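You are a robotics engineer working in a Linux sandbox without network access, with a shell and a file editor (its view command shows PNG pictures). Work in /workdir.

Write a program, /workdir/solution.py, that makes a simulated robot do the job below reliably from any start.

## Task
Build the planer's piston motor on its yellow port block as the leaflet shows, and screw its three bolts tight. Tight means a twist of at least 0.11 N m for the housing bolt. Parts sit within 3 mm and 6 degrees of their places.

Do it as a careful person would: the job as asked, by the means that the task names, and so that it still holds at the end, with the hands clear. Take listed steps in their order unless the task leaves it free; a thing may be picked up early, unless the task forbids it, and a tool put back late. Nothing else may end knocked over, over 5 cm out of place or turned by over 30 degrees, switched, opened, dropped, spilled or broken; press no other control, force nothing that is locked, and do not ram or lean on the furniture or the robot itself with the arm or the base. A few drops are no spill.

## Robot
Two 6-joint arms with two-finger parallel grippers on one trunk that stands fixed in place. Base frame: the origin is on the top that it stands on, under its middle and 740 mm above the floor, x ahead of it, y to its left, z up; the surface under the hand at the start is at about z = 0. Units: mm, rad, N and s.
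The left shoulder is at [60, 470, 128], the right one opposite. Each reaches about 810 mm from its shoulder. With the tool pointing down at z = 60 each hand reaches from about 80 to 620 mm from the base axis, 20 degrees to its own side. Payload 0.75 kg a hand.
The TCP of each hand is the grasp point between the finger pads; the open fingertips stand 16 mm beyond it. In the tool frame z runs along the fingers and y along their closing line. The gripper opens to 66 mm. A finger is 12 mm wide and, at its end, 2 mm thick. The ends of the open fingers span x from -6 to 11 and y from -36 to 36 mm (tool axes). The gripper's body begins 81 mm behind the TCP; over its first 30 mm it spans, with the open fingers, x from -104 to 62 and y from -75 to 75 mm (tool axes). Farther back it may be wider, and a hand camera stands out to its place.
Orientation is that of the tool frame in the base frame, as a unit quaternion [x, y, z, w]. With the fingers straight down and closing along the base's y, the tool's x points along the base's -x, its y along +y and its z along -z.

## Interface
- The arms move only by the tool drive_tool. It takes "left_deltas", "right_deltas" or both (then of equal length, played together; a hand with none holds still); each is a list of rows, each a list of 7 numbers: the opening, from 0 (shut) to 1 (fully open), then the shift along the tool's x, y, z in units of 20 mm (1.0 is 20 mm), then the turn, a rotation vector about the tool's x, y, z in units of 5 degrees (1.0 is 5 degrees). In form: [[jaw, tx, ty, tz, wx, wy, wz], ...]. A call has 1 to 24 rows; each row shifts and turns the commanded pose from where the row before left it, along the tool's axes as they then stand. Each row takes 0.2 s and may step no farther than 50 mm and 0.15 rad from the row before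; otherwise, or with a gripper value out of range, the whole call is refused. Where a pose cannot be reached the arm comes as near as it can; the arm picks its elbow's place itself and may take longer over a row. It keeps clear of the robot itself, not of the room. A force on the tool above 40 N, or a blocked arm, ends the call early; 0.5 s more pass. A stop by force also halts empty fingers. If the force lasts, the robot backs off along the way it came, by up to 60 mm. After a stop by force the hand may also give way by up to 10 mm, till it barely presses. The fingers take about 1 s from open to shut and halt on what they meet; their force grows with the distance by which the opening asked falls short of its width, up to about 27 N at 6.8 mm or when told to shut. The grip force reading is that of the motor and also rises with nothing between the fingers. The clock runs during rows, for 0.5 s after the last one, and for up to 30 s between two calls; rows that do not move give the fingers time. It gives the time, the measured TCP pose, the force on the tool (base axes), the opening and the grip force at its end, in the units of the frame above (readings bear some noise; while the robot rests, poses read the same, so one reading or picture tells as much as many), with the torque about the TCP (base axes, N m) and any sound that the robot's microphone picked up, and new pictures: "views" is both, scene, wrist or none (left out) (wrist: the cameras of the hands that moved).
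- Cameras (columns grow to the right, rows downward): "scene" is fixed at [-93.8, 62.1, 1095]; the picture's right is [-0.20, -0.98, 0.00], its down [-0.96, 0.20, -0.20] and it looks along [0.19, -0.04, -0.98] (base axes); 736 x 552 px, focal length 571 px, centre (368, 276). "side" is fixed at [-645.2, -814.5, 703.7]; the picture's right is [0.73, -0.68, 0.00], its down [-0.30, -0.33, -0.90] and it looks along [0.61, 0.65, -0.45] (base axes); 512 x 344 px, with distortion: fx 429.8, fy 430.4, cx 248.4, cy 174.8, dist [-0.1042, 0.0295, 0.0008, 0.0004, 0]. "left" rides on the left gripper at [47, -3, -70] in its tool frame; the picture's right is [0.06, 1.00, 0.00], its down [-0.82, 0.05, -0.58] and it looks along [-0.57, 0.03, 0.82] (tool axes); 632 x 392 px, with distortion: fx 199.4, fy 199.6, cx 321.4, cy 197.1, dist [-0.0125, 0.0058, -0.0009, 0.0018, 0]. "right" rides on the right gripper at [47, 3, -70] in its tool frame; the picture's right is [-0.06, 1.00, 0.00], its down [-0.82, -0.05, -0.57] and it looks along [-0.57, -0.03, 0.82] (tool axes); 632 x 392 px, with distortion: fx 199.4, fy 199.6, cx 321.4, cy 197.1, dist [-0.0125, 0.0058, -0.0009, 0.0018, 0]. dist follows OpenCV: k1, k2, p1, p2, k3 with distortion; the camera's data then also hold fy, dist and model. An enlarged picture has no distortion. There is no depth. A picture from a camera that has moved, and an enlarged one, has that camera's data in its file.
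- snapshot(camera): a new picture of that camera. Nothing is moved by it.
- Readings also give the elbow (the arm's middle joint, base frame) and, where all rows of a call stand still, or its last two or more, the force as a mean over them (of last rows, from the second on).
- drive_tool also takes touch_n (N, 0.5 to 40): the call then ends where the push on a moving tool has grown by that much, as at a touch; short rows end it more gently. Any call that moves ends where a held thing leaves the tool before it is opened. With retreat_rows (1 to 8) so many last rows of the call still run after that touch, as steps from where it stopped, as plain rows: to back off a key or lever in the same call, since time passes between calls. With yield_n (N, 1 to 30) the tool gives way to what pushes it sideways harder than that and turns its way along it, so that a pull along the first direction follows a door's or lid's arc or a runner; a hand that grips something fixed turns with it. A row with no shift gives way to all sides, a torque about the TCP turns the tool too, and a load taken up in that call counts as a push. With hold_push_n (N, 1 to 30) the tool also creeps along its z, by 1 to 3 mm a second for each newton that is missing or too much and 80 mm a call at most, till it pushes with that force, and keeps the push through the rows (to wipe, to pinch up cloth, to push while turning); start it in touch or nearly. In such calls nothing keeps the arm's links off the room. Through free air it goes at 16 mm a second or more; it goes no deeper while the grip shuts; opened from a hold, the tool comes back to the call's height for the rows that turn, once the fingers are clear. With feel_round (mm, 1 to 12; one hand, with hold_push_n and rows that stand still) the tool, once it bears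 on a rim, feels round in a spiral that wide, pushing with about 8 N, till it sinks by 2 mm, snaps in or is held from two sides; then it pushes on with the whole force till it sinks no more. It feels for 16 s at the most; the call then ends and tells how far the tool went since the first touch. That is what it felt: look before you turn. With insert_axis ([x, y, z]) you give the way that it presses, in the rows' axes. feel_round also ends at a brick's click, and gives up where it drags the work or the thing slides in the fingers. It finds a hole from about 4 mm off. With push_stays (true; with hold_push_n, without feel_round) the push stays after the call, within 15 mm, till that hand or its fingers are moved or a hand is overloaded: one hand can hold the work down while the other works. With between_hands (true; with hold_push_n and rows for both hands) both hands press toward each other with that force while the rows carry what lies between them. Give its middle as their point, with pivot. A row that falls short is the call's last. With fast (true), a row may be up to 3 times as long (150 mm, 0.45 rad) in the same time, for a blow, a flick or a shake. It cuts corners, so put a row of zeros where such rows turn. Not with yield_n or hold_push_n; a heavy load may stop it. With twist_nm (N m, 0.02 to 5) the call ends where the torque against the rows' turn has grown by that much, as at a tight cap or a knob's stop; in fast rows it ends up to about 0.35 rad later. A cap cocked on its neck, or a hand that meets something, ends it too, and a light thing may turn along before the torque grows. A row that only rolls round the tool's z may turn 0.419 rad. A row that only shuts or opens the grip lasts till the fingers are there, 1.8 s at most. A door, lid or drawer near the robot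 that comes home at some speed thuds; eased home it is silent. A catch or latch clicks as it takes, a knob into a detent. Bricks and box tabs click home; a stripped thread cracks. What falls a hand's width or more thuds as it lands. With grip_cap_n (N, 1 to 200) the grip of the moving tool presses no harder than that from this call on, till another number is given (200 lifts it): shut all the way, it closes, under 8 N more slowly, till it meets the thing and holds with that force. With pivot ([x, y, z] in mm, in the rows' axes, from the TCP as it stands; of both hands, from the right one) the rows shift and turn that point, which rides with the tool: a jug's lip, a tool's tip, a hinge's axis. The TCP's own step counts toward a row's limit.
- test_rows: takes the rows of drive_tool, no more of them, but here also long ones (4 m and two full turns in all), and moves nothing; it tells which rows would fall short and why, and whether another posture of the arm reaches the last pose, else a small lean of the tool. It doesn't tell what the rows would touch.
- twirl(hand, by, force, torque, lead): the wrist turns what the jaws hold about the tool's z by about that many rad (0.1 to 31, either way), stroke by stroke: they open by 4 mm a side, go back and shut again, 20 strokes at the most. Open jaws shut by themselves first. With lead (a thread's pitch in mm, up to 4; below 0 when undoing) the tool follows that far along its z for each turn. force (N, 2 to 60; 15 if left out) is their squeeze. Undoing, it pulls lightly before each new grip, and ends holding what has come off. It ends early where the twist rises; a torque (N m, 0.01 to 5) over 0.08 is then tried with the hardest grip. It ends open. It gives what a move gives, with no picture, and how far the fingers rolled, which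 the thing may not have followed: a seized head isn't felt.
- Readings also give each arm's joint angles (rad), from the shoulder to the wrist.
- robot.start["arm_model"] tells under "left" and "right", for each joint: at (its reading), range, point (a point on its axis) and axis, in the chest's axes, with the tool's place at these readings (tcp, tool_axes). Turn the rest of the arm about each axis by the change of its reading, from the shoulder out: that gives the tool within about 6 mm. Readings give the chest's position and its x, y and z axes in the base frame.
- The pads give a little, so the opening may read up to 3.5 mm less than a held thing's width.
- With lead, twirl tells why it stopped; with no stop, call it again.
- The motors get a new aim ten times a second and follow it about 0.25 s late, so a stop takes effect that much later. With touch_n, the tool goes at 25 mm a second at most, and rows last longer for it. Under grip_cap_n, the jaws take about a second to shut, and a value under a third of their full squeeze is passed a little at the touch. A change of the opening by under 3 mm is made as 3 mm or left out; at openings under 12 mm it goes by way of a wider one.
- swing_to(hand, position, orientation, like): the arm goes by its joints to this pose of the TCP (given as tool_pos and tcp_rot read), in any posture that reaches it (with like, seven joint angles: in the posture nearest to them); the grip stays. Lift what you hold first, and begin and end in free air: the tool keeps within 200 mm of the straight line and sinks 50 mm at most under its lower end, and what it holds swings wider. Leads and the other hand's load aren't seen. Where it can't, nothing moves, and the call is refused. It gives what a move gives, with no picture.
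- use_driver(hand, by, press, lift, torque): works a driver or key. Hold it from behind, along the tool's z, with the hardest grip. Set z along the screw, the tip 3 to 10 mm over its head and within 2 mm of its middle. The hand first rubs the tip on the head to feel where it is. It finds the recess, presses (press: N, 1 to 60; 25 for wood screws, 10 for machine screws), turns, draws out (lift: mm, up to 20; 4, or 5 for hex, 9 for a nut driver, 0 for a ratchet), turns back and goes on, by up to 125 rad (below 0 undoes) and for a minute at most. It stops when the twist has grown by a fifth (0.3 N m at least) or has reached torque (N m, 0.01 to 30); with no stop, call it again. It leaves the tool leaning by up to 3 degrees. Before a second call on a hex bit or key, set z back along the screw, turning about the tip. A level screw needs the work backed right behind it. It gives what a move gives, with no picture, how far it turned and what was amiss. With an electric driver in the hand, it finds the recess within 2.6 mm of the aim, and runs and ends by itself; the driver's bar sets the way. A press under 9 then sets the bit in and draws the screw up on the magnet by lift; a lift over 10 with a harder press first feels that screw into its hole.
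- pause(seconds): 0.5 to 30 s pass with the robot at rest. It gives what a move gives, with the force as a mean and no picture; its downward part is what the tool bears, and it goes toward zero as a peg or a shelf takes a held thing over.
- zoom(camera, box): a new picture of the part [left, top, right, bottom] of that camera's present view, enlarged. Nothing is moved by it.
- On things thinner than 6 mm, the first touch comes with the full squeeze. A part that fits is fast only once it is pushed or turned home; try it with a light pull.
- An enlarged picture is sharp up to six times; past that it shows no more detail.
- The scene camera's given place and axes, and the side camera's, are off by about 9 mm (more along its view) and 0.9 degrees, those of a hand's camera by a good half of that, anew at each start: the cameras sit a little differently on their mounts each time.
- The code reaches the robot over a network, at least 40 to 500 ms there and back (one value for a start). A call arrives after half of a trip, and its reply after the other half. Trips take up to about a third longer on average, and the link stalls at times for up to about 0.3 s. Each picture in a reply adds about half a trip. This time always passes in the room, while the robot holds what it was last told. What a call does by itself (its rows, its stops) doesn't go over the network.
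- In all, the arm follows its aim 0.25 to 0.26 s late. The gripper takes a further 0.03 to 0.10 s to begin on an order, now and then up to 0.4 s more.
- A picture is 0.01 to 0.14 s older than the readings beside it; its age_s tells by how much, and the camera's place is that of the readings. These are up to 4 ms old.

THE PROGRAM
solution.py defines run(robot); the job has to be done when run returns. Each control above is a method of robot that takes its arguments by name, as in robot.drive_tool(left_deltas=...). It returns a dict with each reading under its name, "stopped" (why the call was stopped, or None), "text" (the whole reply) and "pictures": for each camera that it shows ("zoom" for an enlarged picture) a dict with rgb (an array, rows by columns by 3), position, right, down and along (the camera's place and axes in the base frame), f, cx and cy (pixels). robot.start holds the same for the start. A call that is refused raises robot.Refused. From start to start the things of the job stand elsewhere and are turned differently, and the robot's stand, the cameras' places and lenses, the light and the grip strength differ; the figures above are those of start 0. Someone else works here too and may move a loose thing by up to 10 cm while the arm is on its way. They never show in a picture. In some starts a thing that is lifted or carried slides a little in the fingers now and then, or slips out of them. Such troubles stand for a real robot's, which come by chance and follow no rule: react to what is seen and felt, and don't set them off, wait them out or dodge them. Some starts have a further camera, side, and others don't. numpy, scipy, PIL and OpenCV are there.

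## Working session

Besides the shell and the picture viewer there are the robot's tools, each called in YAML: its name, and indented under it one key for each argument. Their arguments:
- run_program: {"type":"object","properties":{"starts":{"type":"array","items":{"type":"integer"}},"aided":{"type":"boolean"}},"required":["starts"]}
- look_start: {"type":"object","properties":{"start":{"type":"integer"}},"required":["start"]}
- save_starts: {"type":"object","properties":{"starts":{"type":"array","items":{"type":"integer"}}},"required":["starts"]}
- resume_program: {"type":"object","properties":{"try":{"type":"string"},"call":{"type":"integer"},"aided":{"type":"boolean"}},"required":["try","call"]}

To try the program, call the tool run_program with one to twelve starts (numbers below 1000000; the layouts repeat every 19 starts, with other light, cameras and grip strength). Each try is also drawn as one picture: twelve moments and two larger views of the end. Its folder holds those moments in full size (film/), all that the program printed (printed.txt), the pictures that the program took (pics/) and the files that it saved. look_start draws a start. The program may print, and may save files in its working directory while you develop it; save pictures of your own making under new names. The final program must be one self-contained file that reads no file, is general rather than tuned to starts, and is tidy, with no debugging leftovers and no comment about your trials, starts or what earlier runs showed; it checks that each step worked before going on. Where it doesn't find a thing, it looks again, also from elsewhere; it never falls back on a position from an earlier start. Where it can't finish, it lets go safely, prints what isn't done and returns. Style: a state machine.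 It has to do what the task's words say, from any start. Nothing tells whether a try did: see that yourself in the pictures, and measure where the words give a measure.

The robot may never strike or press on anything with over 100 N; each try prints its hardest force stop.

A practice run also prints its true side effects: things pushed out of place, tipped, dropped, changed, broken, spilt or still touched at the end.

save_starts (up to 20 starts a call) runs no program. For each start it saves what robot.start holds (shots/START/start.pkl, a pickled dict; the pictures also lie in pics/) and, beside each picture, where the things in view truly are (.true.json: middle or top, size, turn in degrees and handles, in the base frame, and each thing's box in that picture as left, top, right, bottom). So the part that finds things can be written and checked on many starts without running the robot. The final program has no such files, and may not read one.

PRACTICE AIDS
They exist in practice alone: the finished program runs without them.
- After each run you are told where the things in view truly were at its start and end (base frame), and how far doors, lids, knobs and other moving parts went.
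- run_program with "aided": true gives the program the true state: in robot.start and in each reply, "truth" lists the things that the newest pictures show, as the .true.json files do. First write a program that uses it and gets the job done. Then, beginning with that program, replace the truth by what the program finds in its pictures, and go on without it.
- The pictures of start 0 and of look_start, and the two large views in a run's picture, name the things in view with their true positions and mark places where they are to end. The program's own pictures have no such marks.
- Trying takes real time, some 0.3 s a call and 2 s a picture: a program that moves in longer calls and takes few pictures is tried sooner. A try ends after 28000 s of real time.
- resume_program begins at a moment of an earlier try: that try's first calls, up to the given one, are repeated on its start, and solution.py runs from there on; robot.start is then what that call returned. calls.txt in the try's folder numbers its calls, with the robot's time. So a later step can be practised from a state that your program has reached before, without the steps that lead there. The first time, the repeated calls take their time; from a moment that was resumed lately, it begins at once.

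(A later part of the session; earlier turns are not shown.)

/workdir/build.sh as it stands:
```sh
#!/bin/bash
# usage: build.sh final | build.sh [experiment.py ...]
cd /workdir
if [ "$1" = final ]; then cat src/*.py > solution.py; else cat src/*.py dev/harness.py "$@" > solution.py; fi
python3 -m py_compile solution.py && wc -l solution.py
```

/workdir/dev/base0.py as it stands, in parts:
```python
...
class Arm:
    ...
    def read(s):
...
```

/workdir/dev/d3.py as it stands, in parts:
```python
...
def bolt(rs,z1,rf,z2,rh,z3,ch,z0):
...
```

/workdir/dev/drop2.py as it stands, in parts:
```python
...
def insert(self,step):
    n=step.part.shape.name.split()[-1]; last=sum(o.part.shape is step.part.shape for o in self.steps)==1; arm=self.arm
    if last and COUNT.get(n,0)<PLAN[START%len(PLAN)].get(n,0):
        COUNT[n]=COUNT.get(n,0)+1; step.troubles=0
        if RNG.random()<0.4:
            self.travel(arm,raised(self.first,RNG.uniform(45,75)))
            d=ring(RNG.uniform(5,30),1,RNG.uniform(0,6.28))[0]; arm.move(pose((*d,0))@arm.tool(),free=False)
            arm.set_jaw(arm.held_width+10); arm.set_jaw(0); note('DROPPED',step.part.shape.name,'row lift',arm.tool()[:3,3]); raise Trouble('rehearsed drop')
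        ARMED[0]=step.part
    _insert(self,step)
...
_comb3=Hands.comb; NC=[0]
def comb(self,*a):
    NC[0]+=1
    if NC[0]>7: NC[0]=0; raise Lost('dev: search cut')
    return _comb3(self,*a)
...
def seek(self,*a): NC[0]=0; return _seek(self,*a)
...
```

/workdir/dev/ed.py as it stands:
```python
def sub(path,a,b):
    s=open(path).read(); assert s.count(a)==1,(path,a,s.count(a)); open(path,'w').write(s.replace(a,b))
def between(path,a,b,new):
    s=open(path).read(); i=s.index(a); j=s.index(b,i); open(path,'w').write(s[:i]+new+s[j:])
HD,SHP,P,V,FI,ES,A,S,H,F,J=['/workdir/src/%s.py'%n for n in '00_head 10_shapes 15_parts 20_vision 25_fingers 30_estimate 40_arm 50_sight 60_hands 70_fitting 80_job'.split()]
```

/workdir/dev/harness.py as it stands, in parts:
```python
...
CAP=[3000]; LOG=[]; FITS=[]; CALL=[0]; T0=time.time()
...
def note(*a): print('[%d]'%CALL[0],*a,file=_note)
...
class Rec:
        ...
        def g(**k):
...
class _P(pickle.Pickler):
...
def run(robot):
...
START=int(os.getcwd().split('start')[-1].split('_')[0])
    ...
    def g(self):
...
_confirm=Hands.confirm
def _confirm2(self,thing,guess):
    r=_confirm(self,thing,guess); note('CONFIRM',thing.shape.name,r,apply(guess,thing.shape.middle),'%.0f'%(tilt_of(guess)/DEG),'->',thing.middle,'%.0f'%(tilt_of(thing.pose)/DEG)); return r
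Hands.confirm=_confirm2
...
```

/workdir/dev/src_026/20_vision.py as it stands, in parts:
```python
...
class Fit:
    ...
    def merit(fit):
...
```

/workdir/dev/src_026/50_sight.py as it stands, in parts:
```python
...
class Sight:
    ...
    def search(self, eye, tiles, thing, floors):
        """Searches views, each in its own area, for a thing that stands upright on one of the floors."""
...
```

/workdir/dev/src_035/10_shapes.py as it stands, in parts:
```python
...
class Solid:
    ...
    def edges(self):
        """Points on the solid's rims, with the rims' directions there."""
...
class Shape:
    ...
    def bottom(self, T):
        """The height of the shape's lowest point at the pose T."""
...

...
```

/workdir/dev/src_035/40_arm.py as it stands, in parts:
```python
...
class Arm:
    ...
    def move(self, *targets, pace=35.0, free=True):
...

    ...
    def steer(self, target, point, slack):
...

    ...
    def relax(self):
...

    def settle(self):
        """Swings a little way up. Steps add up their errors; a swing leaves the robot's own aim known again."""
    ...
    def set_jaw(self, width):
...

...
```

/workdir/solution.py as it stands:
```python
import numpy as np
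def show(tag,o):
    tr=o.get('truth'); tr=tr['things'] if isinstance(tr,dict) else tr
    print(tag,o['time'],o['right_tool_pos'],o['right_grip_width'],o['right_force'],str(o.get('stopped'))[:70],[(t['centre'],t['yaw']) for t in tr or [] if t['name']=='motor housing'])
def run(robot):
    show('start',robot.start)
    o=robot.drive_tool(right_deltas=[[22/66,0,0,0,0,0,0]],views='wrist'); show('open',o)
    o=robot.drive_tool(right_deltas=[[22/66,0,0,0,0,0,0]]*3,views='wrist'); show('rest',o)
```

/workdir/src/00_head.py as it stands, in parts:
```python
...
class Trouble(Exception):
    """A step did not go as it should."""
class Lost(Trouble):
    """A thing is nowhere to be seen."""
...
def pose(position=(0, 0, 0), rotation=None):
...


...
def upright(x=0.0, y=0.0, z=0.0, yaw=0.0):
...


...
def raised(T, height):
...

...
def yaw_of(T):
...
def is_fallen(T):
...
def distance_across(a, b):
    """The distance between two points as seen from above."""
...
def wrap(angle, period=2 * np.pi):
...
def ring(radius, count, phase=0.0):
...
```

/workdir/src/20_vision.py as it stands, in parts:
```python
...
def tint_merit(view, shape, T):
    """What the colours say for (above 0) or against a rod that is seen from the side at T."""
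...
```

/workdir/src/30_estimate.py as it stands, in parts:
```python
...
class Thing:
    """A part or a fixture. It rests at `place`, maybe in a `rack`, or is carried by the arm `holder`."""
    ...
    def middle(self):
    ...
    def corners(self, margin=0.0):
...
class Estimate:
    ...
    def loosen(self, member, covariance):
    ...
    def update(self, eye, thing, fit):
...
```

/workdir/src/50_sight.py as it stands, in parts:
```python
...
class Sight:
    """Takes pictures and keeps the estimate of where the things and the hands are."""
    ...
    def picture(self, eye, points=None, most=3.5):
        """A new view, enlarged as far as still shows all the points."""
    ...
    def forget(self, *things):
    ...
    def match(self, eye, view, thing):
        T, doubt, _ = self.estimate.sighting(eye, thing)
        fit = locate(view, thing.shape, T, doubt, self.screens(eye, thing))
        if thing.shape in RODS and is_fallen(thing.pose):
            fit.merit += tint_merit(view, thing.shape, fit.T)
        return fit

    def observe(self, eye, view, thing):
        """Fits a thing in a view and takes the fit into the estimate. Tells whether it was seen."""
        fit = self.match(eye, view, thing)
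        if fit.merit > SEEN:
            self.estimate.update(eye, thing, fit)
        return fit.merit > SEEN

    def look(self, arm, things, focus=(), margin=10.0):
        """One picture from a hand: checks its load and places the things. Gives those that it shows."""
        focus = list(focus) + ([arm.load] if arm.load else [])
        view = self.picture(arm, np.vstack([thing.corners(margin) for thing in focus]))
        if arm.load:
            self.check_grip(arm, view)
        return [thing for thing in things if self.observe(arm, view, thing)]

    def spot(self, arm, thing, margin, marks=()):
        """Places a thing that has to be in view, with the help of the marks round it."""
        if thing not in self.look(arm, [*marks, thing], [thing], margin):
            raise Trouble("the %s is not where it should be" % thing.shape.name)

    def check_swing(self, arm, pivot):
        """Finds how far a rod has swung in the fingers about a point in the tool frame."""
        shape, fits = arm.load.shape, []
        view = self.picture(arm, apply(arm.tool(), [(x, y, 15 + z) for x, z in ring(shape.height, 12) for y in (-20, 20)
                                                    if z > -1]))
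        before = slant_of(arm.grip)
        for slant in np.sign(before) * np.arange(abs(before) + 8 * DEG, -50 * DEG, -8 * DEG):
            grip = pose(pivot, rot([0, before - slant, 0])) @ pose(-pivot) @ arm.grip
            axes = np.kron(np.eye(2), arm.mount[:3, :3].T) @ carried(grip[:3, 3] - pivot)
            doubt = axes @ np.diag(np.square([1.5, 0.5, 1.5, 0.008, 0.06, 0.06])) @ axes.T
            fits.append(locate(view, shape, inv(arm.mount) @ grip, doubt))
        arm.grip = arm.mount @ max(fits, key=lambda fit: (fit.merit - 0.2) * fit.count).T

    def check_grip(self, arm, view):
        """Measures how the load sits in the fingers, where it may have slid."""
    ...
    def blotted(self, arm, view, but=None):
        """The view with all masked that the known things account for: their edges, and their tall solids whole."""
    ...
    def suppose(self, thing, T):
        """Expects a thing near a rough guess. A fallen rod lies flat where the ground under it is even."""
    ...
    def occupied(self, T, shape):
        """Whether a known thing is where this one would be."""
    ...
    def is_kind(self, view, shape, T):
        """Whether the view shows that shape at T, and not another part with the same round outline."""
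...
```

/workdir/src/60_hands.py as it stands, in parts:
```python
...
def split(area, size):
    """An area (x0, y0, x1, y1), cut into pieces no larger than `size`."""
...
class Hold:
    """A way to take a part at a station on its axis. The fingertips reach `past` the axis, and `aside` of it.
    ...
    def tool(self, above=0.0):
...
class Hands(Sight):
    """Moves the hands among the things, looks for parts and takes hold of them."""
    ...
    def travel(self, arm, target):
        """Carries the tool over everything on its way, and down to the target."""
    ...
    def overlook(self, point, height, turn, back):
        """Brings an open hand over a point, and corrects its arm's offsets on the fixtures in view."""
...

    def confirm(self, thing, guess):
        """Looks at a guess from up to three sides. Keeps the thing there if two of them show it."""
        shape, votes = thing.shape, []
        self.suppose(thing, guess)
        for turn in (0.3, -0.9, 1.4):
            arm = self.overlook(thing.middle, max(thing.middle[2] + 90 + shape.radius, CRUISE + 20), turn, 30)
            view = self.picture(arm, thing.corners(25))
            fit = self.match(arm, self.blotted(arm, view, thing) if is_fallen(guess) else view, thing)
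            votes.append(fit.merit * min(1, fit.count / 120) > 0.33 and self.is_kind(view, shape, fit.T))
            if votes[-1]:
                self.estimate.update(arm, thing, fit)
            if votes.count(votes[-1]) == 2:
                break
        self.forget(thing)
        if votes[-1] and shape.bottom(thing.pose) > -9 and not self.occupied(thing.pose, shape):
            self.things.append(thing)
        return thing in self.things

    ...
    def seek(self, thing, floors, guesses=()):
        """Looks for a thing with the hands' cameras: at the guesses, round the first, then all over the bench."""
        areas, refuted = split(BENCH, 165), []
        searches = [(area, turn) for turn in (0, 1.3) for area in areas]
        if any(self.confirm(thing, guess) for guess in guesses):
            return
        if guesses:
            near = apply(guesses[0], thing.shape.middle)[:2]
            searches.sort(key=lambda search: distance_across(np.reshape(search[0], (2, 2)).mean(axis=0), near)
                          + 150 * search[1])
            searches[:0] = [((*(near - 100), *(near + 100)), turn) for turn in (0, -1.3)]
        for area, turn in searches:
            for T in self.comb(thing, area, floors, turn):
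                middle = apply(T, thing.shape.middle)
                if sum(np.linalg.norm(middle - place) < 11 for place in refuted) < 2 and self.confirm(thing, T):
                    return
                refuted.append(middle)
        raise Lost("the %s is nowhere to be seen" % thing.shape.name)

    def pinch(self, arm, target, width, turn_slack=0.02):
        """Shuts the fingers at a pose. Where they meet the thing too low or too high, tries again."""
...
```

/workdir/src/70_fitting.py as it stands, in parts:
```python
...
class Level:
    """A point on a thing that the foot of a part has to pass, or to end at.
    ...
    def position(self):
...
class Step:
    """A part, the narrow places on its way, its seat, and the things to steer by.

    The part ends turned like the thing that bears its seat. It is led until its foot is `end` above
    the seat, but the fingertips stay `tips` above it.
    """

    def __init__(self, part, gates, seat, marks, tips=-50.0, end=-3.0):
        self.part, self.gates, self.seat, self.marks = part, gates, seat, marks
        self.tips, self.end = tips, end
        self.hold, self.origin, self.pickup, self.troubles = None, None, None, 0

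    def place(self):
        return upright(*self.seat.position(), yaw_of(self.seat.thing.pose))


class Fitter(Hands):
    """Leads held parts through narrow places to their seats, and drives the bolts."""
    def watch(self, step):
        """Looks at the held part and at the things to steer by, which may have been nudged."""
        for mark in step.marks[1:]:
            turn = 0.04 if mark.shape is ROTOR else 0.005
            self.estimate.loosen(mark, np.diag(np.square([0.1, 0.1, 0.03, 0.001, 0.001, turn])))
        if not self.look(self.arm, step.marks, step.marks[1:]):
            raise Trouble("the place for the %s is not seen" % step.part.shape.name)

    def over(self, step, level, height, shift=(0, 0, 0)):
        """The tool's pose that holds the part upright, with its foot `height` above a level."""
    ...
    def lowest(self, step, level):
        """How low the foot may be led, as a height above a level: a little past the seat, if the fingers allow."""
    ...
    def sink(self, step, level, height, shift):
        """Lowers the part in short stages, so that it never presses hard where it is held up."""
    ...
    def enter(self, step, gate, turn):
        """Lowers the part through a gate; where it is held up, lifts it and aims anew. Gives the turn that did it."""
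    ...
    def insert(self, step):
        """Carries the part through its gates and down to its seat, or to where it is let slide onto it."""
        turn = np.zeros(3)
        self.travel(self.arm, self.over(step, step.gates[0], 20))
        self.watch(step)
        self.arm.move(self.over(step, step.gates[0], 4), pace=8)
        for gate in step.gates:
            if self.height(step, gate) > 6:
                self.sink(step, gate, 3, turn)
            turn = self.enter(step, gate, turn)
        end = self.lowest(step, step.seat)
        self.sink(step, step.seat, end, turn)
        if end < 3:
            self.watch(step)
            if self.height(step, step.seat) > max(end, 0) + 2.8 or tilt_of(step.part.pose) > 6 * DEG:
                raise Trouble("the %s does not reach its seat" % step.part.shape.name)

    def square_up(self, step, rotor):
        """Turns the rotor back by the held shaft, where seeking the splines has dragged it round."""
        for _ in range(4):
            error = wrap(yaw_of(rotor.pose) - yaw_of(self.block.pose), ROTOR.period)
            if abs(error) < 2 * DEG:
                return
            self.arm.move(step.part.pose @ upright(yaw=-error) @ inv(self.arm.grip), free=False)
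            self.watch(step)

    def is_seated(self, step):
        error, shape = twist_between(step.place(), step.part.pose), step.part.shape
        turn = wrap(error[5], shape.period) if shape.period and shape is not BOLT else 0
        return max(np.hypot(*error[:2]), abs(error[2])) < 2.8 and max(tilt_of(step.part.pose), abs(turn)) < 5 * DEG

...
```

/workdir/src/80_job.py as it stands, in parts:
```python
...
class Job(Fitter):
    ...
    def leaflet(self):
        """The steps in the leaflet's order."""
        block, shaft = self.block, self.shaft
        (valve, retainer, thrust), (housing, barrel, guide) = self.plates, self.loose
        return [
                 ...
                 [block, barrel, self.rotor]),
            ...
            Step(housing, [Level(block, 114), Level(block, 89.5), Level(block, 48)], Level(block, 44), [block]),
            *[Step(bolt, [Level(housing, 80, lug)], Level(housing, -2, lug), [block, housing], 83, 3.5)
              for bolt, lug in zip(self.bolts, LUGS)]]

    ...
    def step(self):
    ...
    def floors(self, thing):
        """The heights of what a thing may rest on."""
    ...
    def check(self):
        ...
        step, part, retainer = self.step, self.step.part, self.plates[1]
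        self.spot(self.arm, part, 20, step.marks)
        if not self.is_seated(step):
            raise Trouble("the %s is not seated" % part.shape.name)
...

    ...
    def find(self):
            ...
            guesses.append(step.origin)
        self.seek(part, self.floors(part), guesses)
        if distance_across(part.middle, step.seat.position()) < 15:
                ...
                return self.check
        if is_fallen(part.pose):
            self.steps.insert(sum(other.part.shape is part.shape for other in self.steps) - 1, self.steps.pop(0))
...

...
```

View /workdir/pics/c1.png

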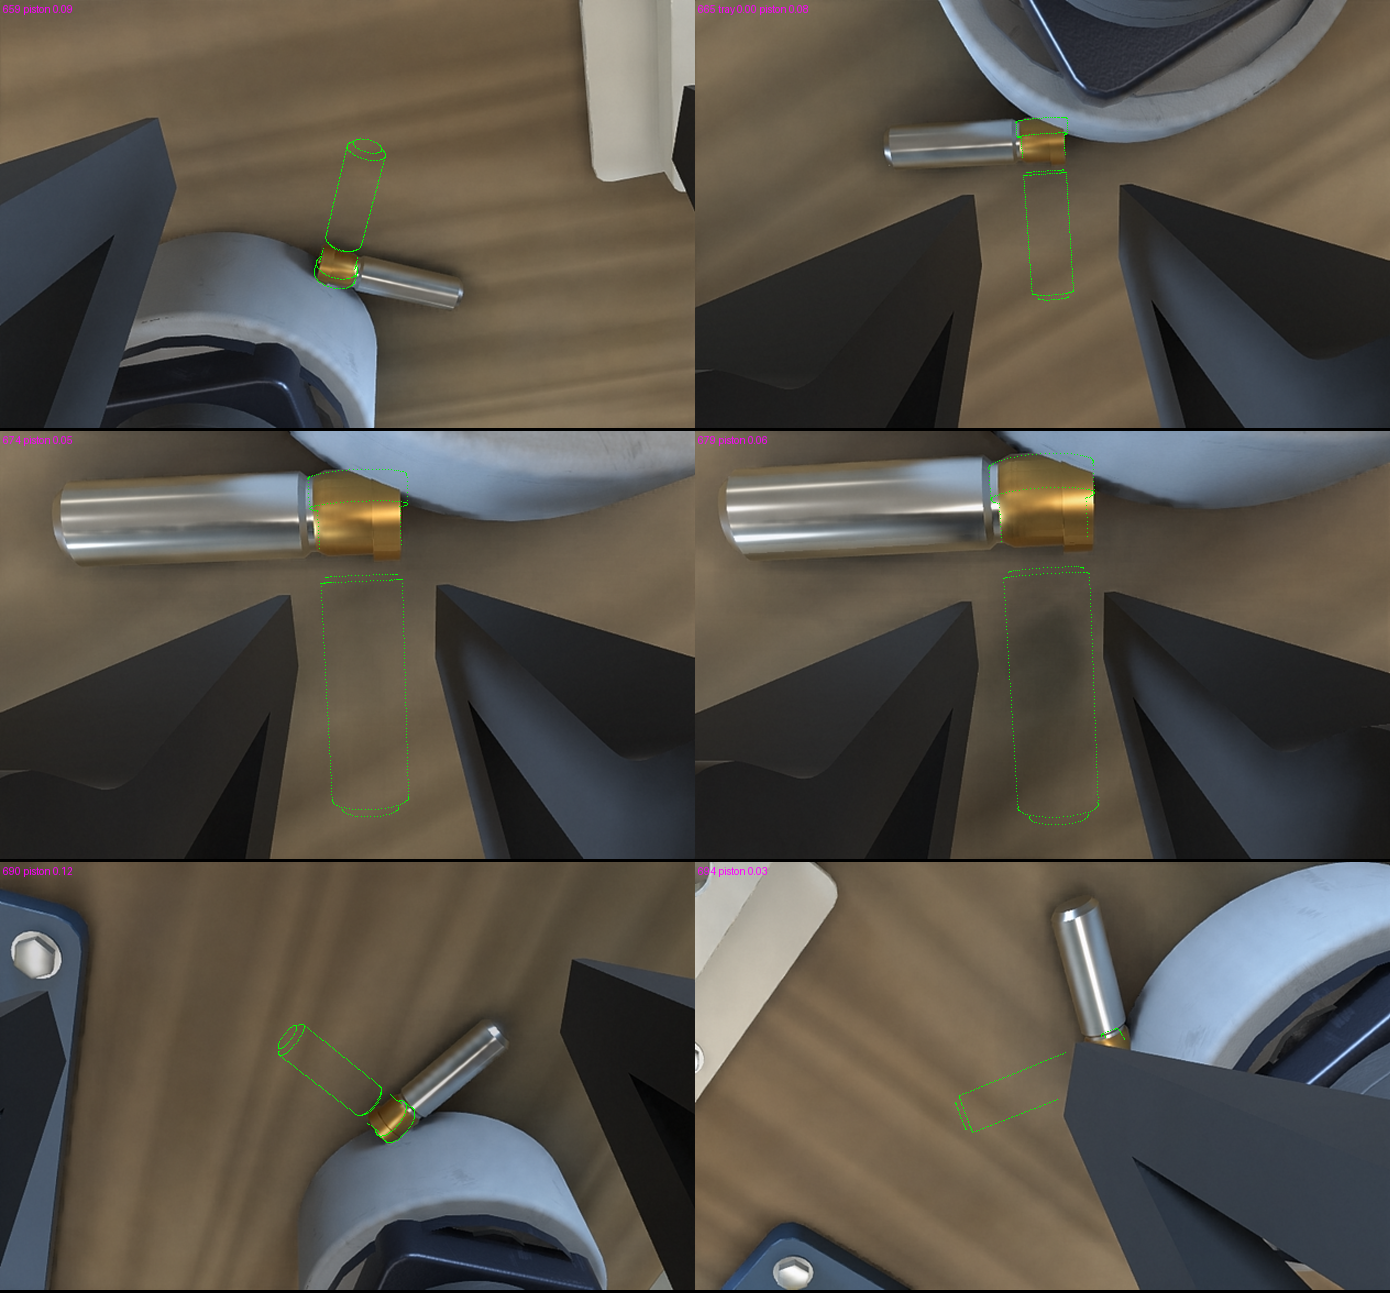

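```bash
cd /workdir; cp -r src dev/src_041; cd runs; echo "supports of the fits just before a successful side grasp:"; for d in 03[1-9]_* 040_*; do [ -f $d/notes.txt ] && awk '/HOLD/{side=($0!~/\/0\.0 cost/); s=""; n=$3} side&&/ fit (piston  |drive|housing bolt)/{x=$0; sub(/.*sup /,"",x); split(x,a," "); if(k<3) s=s" "a[1]; k++} /HOLD/{k=0} side&&/GRASPED/{print n,s; side=0}' $d/notes.txt; done | sort | awk '{printf "%s(%s %s %s) ", substr($1,1,4),$2,$3,$4}'; echo
cd ../dev; cat > t.py <<'E'
from ed import *
sub(S,"""            fit.merit += tint_merit(view, thing.shape, fit.T)""","""            fit.merit += min(tint_merit(view, thing.shape, fit.T), fit.support)""")
between(S,"    def observe(self","    def check_swing(",'''    def observe(self, eye, view, thing):
        """Fits a thing in a view, and takes the fit into the estimate if it is good. Gives its merit."""
        fit = self.match(eye, view, thing)
        if fit.merit > SEEN:
            self.estimate.update(eye, thing, fit)
        return fit.merit

    def look(self, arm, things, focus=(), margin=10.0):
        """One picture from a hand: checks its load and places the things. Gives the merits of their fits."""
        focus = list(focus) + ([arm.load] if arm.load else [])
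        view = self.picture(arm, np.vstack([thing.corners(margin) for thing in focus]))
        if arm.load:
            self.check_grip(arm, view)
        return [self.observe(arm, view, thing) for thing in things]

    def spot(self, arm, thing, margin, marks=(), least=SEEN):
        """Places a thing that has to be in view, with the help of the marks round it."""
        if self.look(arm, [*marks, thing], [thing], margin)[-1] <= least:
            raise Trouble("the %s is not where it should be" % thing.shape.name)

''')
between(H,"    def confirm(self","    def comb(",'''    def confirm(self, thing, guess, least=0.33):
        """Looks at a guess from up to three sides. Tells whether two of them show the thing."""
        votes = []
        self.suppose(thing, guess)
        for turn in (0.3, -0.9, 1.4):
            arm = self.overlook(thing.middle, max(thing.middle[2] + 90 + thing.shape.radius, CRUISE + 20), turn, 30)
            view = self.picture(arm, thing.corners(25))
            fit = self.match(arm, self.blotted(arm, view, thing) if is_fallen(guess) else view, thing)
            votes.append(fit.merit * min(1, fit.count / 120) > least and self.is_kind(view, thing.shape, fit.T))
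            if votes[-1]:
                self.estimate.update(arm, thing, fit)
            if votes.count(votes[-1]) == 2:
                break
        self.forget(thing)
        return votes[-1]

    def rests_near(self, thing, guess):
        """Whether a thing is seen near a guess, where nothing else is. If so, it is known from now on."""
        shape = thing.shape
        if self.confirm(thing, guess) and shape.bottom(thing.pose) > -9 and not self.occupied(thing.pose, shape):
            self.things.append(thing)
        return thing in self.things

''')
sub(H,"any(self.confirm(thing, guess) for guess in guesses)","any(self.rests_near(thing, guess) for guess in guesses)")
sub(H,"< 2 and self.confirm(thing, T):","< 2 and self.rests_near(thing, T):")
sub(F,"""            turn = 0.04 if mark.shape is ROTOR else 0.005""","""            turn = 0.04 if mark.shape in (ROTOR, HOUSING) else 0.005""")
sub(F,"""        if not self.look(self.arm, step.marks, step.marks[1:]):""","""        if max(self.look(self.arm, step.marks, step.marks[1:])) <= SEEN:""")
sub(F,"""        end = self.lowest(step, step.seat)
""","""        if step.part.shape is BOLT:
            self.sink(step, step.gates[0], -65, turn)
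            self.square_up(step, step.gates[0].thing)
        end = self.lowest(step, step.seat)
""")
between(F,"    def square_up(","    def is_seated(",'''    def square_up(self, step, thing):
        """Turns a thing on the block back into line, by the held part that is stuck in it."""
        for _ in range(9):
            error = wrap(yaw_of(thing.pose) - yaw_of(self.block.pose), thing.shape.period)
            if abs(error) < 2 * DEG:
                return
            turn = self.block.pose @ upright(yaw=np.clip(-error, -0.2, 0.2)) @ inv(self.block.pose)
            self.arm.move(turn @ self.arm.tool(), pace=4, free=False)
            thing.place = turn @ thing.place
            self.watch(step)

    def caught(self, step):
        """Whether a part that was lost over the motor is in its seat or on a gate. If so, it is known again."""
        part, gate = step.part, step.gates[0]
        if gate.thing.shape is HOUSING:
            self.estimate.loosen(gate.thing, np.diag([0, 0, 0, 0, 0, 0.5 ** 2]))
            self.spot(self.overlook(self.block.middle, 240, 0, 30), gate.thing, 10, [self.block])
        for level in [step.seat] + step.gates[::-1]:
            guess = upright(*gate.position()[:2], level.position()[2], yaw_of(step.place()))
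            if self.confirm(part, guess, step.proof) and distance_across(part.middle, gate.position()) < 10:
                self.things.append(part)
                return True
        return False

''')
sub(F,"""    the seat, but the fingertips stay `tips` above it.
""","""    the seat, but the fingertips stay `tips` above it. `proof` is the merit of a fit that shows the
    part there; an empty seat has like edges.
""")
sub(F,"""        self.tips, self.end = tips, end
""","""        self.tips, self.end = tips, end
        self.proof = 0.55 if part.shape in (PISTON, THRUST) else 0.4
""")
sub(J,"Level(housing, -2, lug), [block, housing], 83, 3.5)","Level(block, 42, lug), [block, housing], 83, 3.5)")
sub(J,"""        self.spot(self.arm, part, 20, step.marks)
        if not self.is_seated(step):""","""        self.spot(self.arm, part, 20, step.marks, step.proof)
        if not self.is_seated(step):""")
between(J,"        self.seek(part, self.floors(part), guesses)","        if is_fallen(part.pose):",'''        if distance_across(part.middle, step.seat.position()) < 60 and self.caught(step):
            return self.check if self.is_seated(step) else self.fetch
        self.seek(part, self.floors(part), guesses)
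''')
E
python3 t.py; grep -n "observe(\|\.look(" ../src/*.py
```

```text
supports of the fits just before a successful side grasp:
ball(  ) ball(  ) ball(  ) ball(  ) ball(  ) ball(  ) ball(  ) ball(  ) ball(  ) ball(  ) ball(  ) cyli(  ) cyli(  ) cyli(  ) cyli(  ) cyli(  ) cyli(  ) cyli(  ) cyli(  ) driv(0.45 0.45 0.43) driv(0.46 0.45 0.53) driv(0.48 0.45 0.45) driv(0.57 0.48 0.45) driv(0.59 0.49 0.44) driv(0.59 0.58 0.55) driv(0.64 0.53 0.48) driv(0.64 0.63 0.54) driv(0.65 0.61 0.58) driv(0.67 0.64 0.59) driv(0.68 0.61 0.54) hous(0.47 0.48 0.46) hous(0.54 0.58 0.54) hous(0.54 0.60 0.54) hous(0.57 0.51 0.48) hous(0.57 0.58 0.51) hous(0.57 0.60 0.53) hous(0.61 0.55 0.52) hous(0.61 0.58 0.55) hous(0.61 0.61 0.61) hous(0.62 0.62 0.58) hous(0.63 0.58 0.53) hous(0.63 0.64 0.60) hous(0.64 0.57 0.56) hous(0.65 0.56 0.47) hous(0.65 0.65 0.61) hous(0.66 0.63 0.56) hous(0.66 0.64 0.62) hous(0.67 0.64 0.58) hous(0.69 0.65 0.58) moto(  ) moto(  ) moto(  ) moto(  ) pist(  ) pist(  ) pist(  ) pist(  ) pist(  ) pist(  ) pist(  ) pist(  ) pist(  ) pist(  ) pist(  ) pist(0.18 0.15 0.17) pist(0.22 0.39 0.37) pist(0.26 0.18 0.14) pist(0.26 0.37 0.38) pist(0.29 0.42 0.43) pist(0.30 0.33 0.41) pist(0.32 0.49 0.51) pist(0.36 0.39 0.42) pist(0.38 0.40 0.46) pist(0.38 0.43 0.43) pist(0.38 0.44 0.45) pist(0.39 0.43 0.49) pist(0.39 0.47 0.43) pist(0.40 0.38 0.40) pist(0.40 0.40 0.39) pist(0.40 0.43 0.48) pist(0.43 0.51 0.52) pist(0.52 0.53 0.50) pist(0.53 0.55 0.52) pist(0.55 0.47 0.50) pist(0.55 0.48 0.52) pist(0.55 0.50 0.51) pist(0.55 0.55 0.54) pist(0.56 0.50 0.48) pist(0.56 0.58 0.58) pist(0.57 0.56 0.54) pist(0.57 0.59 0.57) pist(0.58 0.47 0.44) pist(0.58 0.53 0.56) pist(0.58 0.58 0.55) pist(0.58 0.58 0.56) pist(0.58 0.59 0.54) pist(0.59 0.50 0.53) pist(0.59 0.56 0.52) pist(0.59 0.60 0.59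) pist(0.60 0.55 0.52) pist(0.60 0.55 0.54) pist(0.60 0.55 0.55) pist(0.60 0.58 0.56) pist(0.60 0.60 0.61) pist(0.61 0.56 0.55) pist(0.61 0.57 0.55) pist(0.61 0.60 0.57) pist(0.62 0.48 0.48) pist(0.62 0.52 0.44) pist(0.62 0.53 0.51) pist(0.62 0.53 0.54) pist(0.62 0.53 0.56) pist(0.62 0.58 0.59) pist(0.62 0.60 0.58) pist(0.62 0.61 0.55) pist(0.62 0.61 0.57) pist(0.63 0.51 0.50) pist(0.63 0.57 0.55) pist(0.63 0.60 0.54) pist(0.64 0.50 0.52) pist(0.64 0.53 0.47) pist(0.64 0.59 0.53) pist(0.64 0.59 0.56) pist(0.64 0.62 0.57) pist(0.64 0.62 0.59) pist(0.64 0.65 0.61) pist(0.65 0.60 0.59) pist(0.65 0.63 0.58) pist(0.66 0.59 0.56) pist(0.66 0.59 0.56) pist(0.66 0.60 0.56) pist(0.66 0.61 0.56) pist(0.66 0.63 0.59) pist(0.67 0.59 0.58) pist(0.67 0.61 0.59) pist(0.67 0.62 0.57) pist(0.67 0.63 0.60) pist(0.67 0.64 0.60) pist(0.67 0.67 0.63) pist(0.68 0.56 0.54) pist(0.68 0.59 0.60) pist(0.68 0.64 0.59) pist(0.68 0.67 0.63) pist(0.69 0.58 0.56) pist(0.69 0.62 0.62) pist(0.69 0.64 0.58) pist(0.69 0.64 0.59) pist(0.70 0.64 0.59) pist(0.71 0.62 0.60) pist(0.71 0.64 0.60) pist(0.71 0.64 0.60) pist(0.72 0.57 0.55) pist(0.72 0.59 0.55) pist(0.72 0.63 0.57) pist(0.72 0.66 0.62) pist(0.75 0.62 0.57) pist(0.78 0.64 0.57) pist(0.80 0.67 0.62) thru(  ) thru(  ) thru(  ) thru(  ) thru(  ) thru(  ) valv(  ) valv(  ) valv(  ) valv(  ) valv(  ) valv(  ) valv(  ) valv(  ) valv(  ) valv(  ) valv(  ) valv(  ) valv(  ) 
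../src/50_sight.py:81:    def observe(self, eye, view, thing):
../src/50_sight.py:94:        return [self.observe(arm, view, thing) for thing in things]
../src/50_sight.py:98:        if self.look(arm, [*marks, thing], [thing], margin)[-1] <= least:
../src/60_hands.py:168:                self.observe(arm, view, fixture)
../src/60_hands.py:305:        self.look(arm, [self.tray], [self.tray])
../src/70_fitting.py:50:        if max(self.look(self.arm, step.marks, step.marks[1:])) <= SEEN:
../src/80_job.py:137:            self.observe(arm, view, bolt)
../src/80_job.py:150:        self.look(arm, [])
```

```bash
cd /workdir/dev; python3 - <<'E'
from ed import *
sub(S,"fit.T), fit.support)","fit.T), 1.5 * fit.support)")
import glob,re
for d in sorted(glob.glob('/workdir/runs/03[3-9]_*')+glob.glob('/workdir/runs/040_*')):
    try: L=open(d+'/notes.txt').read().split('\n')
    except: continue
    sw=[]
    for l in L:
        if 'SWUNG' in l: sw.append(int(re.search(r'slant (-?\d+)',l).group(1))); n=l.split()[2]
        elif sw and ('PLACED' in l or 'TROUBLE' in l):
            if len(sw)>2 or abs(sw[-1])>15 or 'PLACED' not in l and 'rehearsed' not in l: print(d[-10:],n,sw,'ok' if 'PLACED' in l else l[l.index('TROUBLE')+8:][:70])
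            sw=[]
E
```

```text
035_start3 piston [67, -41, -10] the piston is not where it should be
037_start2 piston [58] hang piston 7 Trouble('stopped in row 5 (right hand): the held thing l
040_start0 piston [88, 19, 19, 19, 19, 19] fit piston 7 Trouble('rehearsed drop')
040_start3 piston [54, 31, 31, 31, 31, 31] fit piston 7 Trouble('rehearsed drop')
040_start4 piston [47, 34, 34, 11] fit piston 7 Trouble('rehearsed drop')
040_start4 piston [50, 33, 33, 17, 16, 16] ok
040_start5 housing [21, 17, 17, 17, 21, 20] fit housing bolt 1 Trouble('rehearsed drop')
```

```bash
cd /workdir/dev; python3 - <<'E'
from ed import *
HA='/workdir/dev/harness.py'
sub(HA,"""def _confirm2(self,thing,guess):
    r=_confirm(self,thing,guess); note('CONFIRM',thing.shape.name,r,""","""MERITS=[]
_match=Sight.match
def _match2(self,eye,view,thing):
    f=_match(self,eye,view,thing); MERITS.append((thing,f.merit*min(1,f.count/120))); return f
Sight.match=_match2
def _confirm2(self,thing,guess,*a):
    MERITS.clear(); r=_confirm(self,thing,guess,*a); note('CONFIRM',thing.shape.name,r,np.array([m for t,m in MERITS if t is thing]),""")
E
cat > seat.py <<'E'
# ---- rehearsal: releases of a bolt, a turned housing, parts let go over their seats
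CAP[0]=4300
RNG=np.random.default_rng(START*11+3); MODE='mc' if START<6 else 'absent' if START<8 else 'drop'
def htruth(job):
    tr=job.robot.last.get('truth') or []; tr=tr['things'] if isinstance(tr,dict) else tr
    return next((t['yaw'] for t in tr if t['name']=='motor housing'),None)
LEFT=dict(mc=1500.0,turns=3)
def regrip(self):
    step,arm=self.step,self.arm; bolt=step.part
    heading=yaw_of(arm.tool()@pose(rotation=DOWN)); heading+=wrap(yaw_of(bolt.pose)+30*DEG-heading,BOLT.period)
    hold=Hold(bolt,93.2,13,heading,12*DEG); arm.jaw=22/OPENING
    arm.move(hold.tool(12),pace=8); self.spot(arm,bolt,12,step.marks); arm.steer(hold.tool(10),TIPS,[1,1,2.5,.015,.015,.02]); arm.move(hold.tool(1),pace=5)
    self.pinch(arm,hold.tool(),13); return arm.tool()
def monte(self):
    step,arm=self.step,self.arm; t0=time.time()
    try:
        while time.time()-t0<LEFT['mc']:
            T0=regrip(self)
            for i in range(8):
                h=RNG.choice([2,4.4,4.4,7,10,14]); s=ring(RNG.uniform(0,2.2),1,RNG.uniform(0,6.28))[0]
                arm.move(raised(T0,h+7),pose((*s,h))@T0,pace=5,free=False); arm.relax(); y=htruth(self); w=arm.width; d=arm.tool()[:3,3]-T0[:3,3]
                try: arm.set_jaw(22)
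                except Trouble: note('REL KICK',d,w,y,htruth(self)); raise
                note('REL',d,w,y,htruth(self))
                if y is not None and htruth(self) is not None and abs(y-htruth(self))>6: raise Trouble('silent kick')
                if i==7 or w<10: break
                arm.move(T0,pace=5,free=False); arm.set_jaw(0)
                if abs(arm.width-12)>1: note('REL turned',arm.width); arm.set_jaw(22); break
            self.estimate.loosen(step.part,np.diag([.1,.1,.1,0,0,.1])); arm.move(raised(T0,14),pace=6,free=False); arm.settle()
    finally: LEFT['mc']-=time.time()-t0
    return self.check
def twist_housing(self):
    step,arm=self.step,self.arm; LEFT['turns']-=1; step.troubles=0
    T0=raised(regrip(self),14); a=RNG.choice([-1,1])*RNG.uniform(8,50)*DEG; B=self.block.pose
    arm.move(T0,pace=5,free=False); arm.move(*[B@upright(yaw=k*a)@inv(B)@T0 for k in np.linspace(0,1,6)[1:]],pace=4,free=False)
    arm.relax(); arm.set_jaw(22); note('DROPPED housing turned by %.0f'%(a/DEG),htruth(self)); raise Trouble('rehearsed turn')
Job.monte=monte; Job.twist_housing=twist_housing
_check=Job.check
def check(self):
    step=self.step; r=_check(self)
    if MODE=='mc' and len(self.steps)==2 and (LEFT['mc']>0 or LEFT['turns']):
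        self.steps.insert(0,step); return self.twist_housing if LEFT['turns']>1 or LEFT['mc']<=0 else self.monte
    return r
check.__name__='check'; Job.check=check
CHOSEN=lambda n: n in(19,18,17,16,15,11,7,6,5,4,3,1)
DONE=set()
_fetch=Job.fetch
def fetch(self):
    n=len(self.steps)
    if MODE=='absent' and CHOSEN(n) and n not in DONE:
        DONE.add(n); tmp=copy.copy(self.step); tmp.part=Thing(tmp.part.shape); note('ABSENT',tmp.part.shape.name,self.caught(tmp)); self.forget(tmp.part)
    return _fetch(self)
fetch.__name__='fetch'; Job.fetch=fetch
_insert=Fitter.insert
def insert(self,step):
    n=len(self.steps); arm=self.arm
    if MODE=='drop' and CHOSEN(n) and n not in DONE:
        DONE.add(n); g=step.gates[0]; self.travel(arm,self.over(step,g,20)); self.watch(step)
        h=RNG.uniform(1,20); s=ring(RNG.uniform(0,2),1,RNG.uniform(0,6.28))[0]
        if step.part.shape in RODS:
            arm.move(self.over(step,g,4),pace=8); self.enter(step,g,np.zeros(3))
        else: arm.move(self.over(step,g,h,(*s,0)),pace=8)
        arm.set_jaw(arm.held_width+10); note('DROPPED',step.part.shape.name,step.part.pose[:3,3]-g.position()); raise Trouble('rehearsed drop')
    _insert(self,step)
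Fitter.insert=insert
_comb3=Hands.comb; NC=[0]
def comb(self,*a):
    NC[0]+=1
    if NC[0]>5: NC[0]=0; raise Lost('dev: search cut')
    return _comb3(self,*a)
Hands.comb=comb
_seek=Hands.seek
def seek(self,*a): NC[0]=0; return _seek(self,*a)
Hands.seek=seek
def dev_main(rob):
    job=Job(rob)
    if MODE=='mc': job.steps=job.steps[-4:]
    if START>1: job.tighten=job.finish
    job.run(job.survey)
E
cd ..; ./build.sh dev/seat.py
```

```text
2227 solution.py
```

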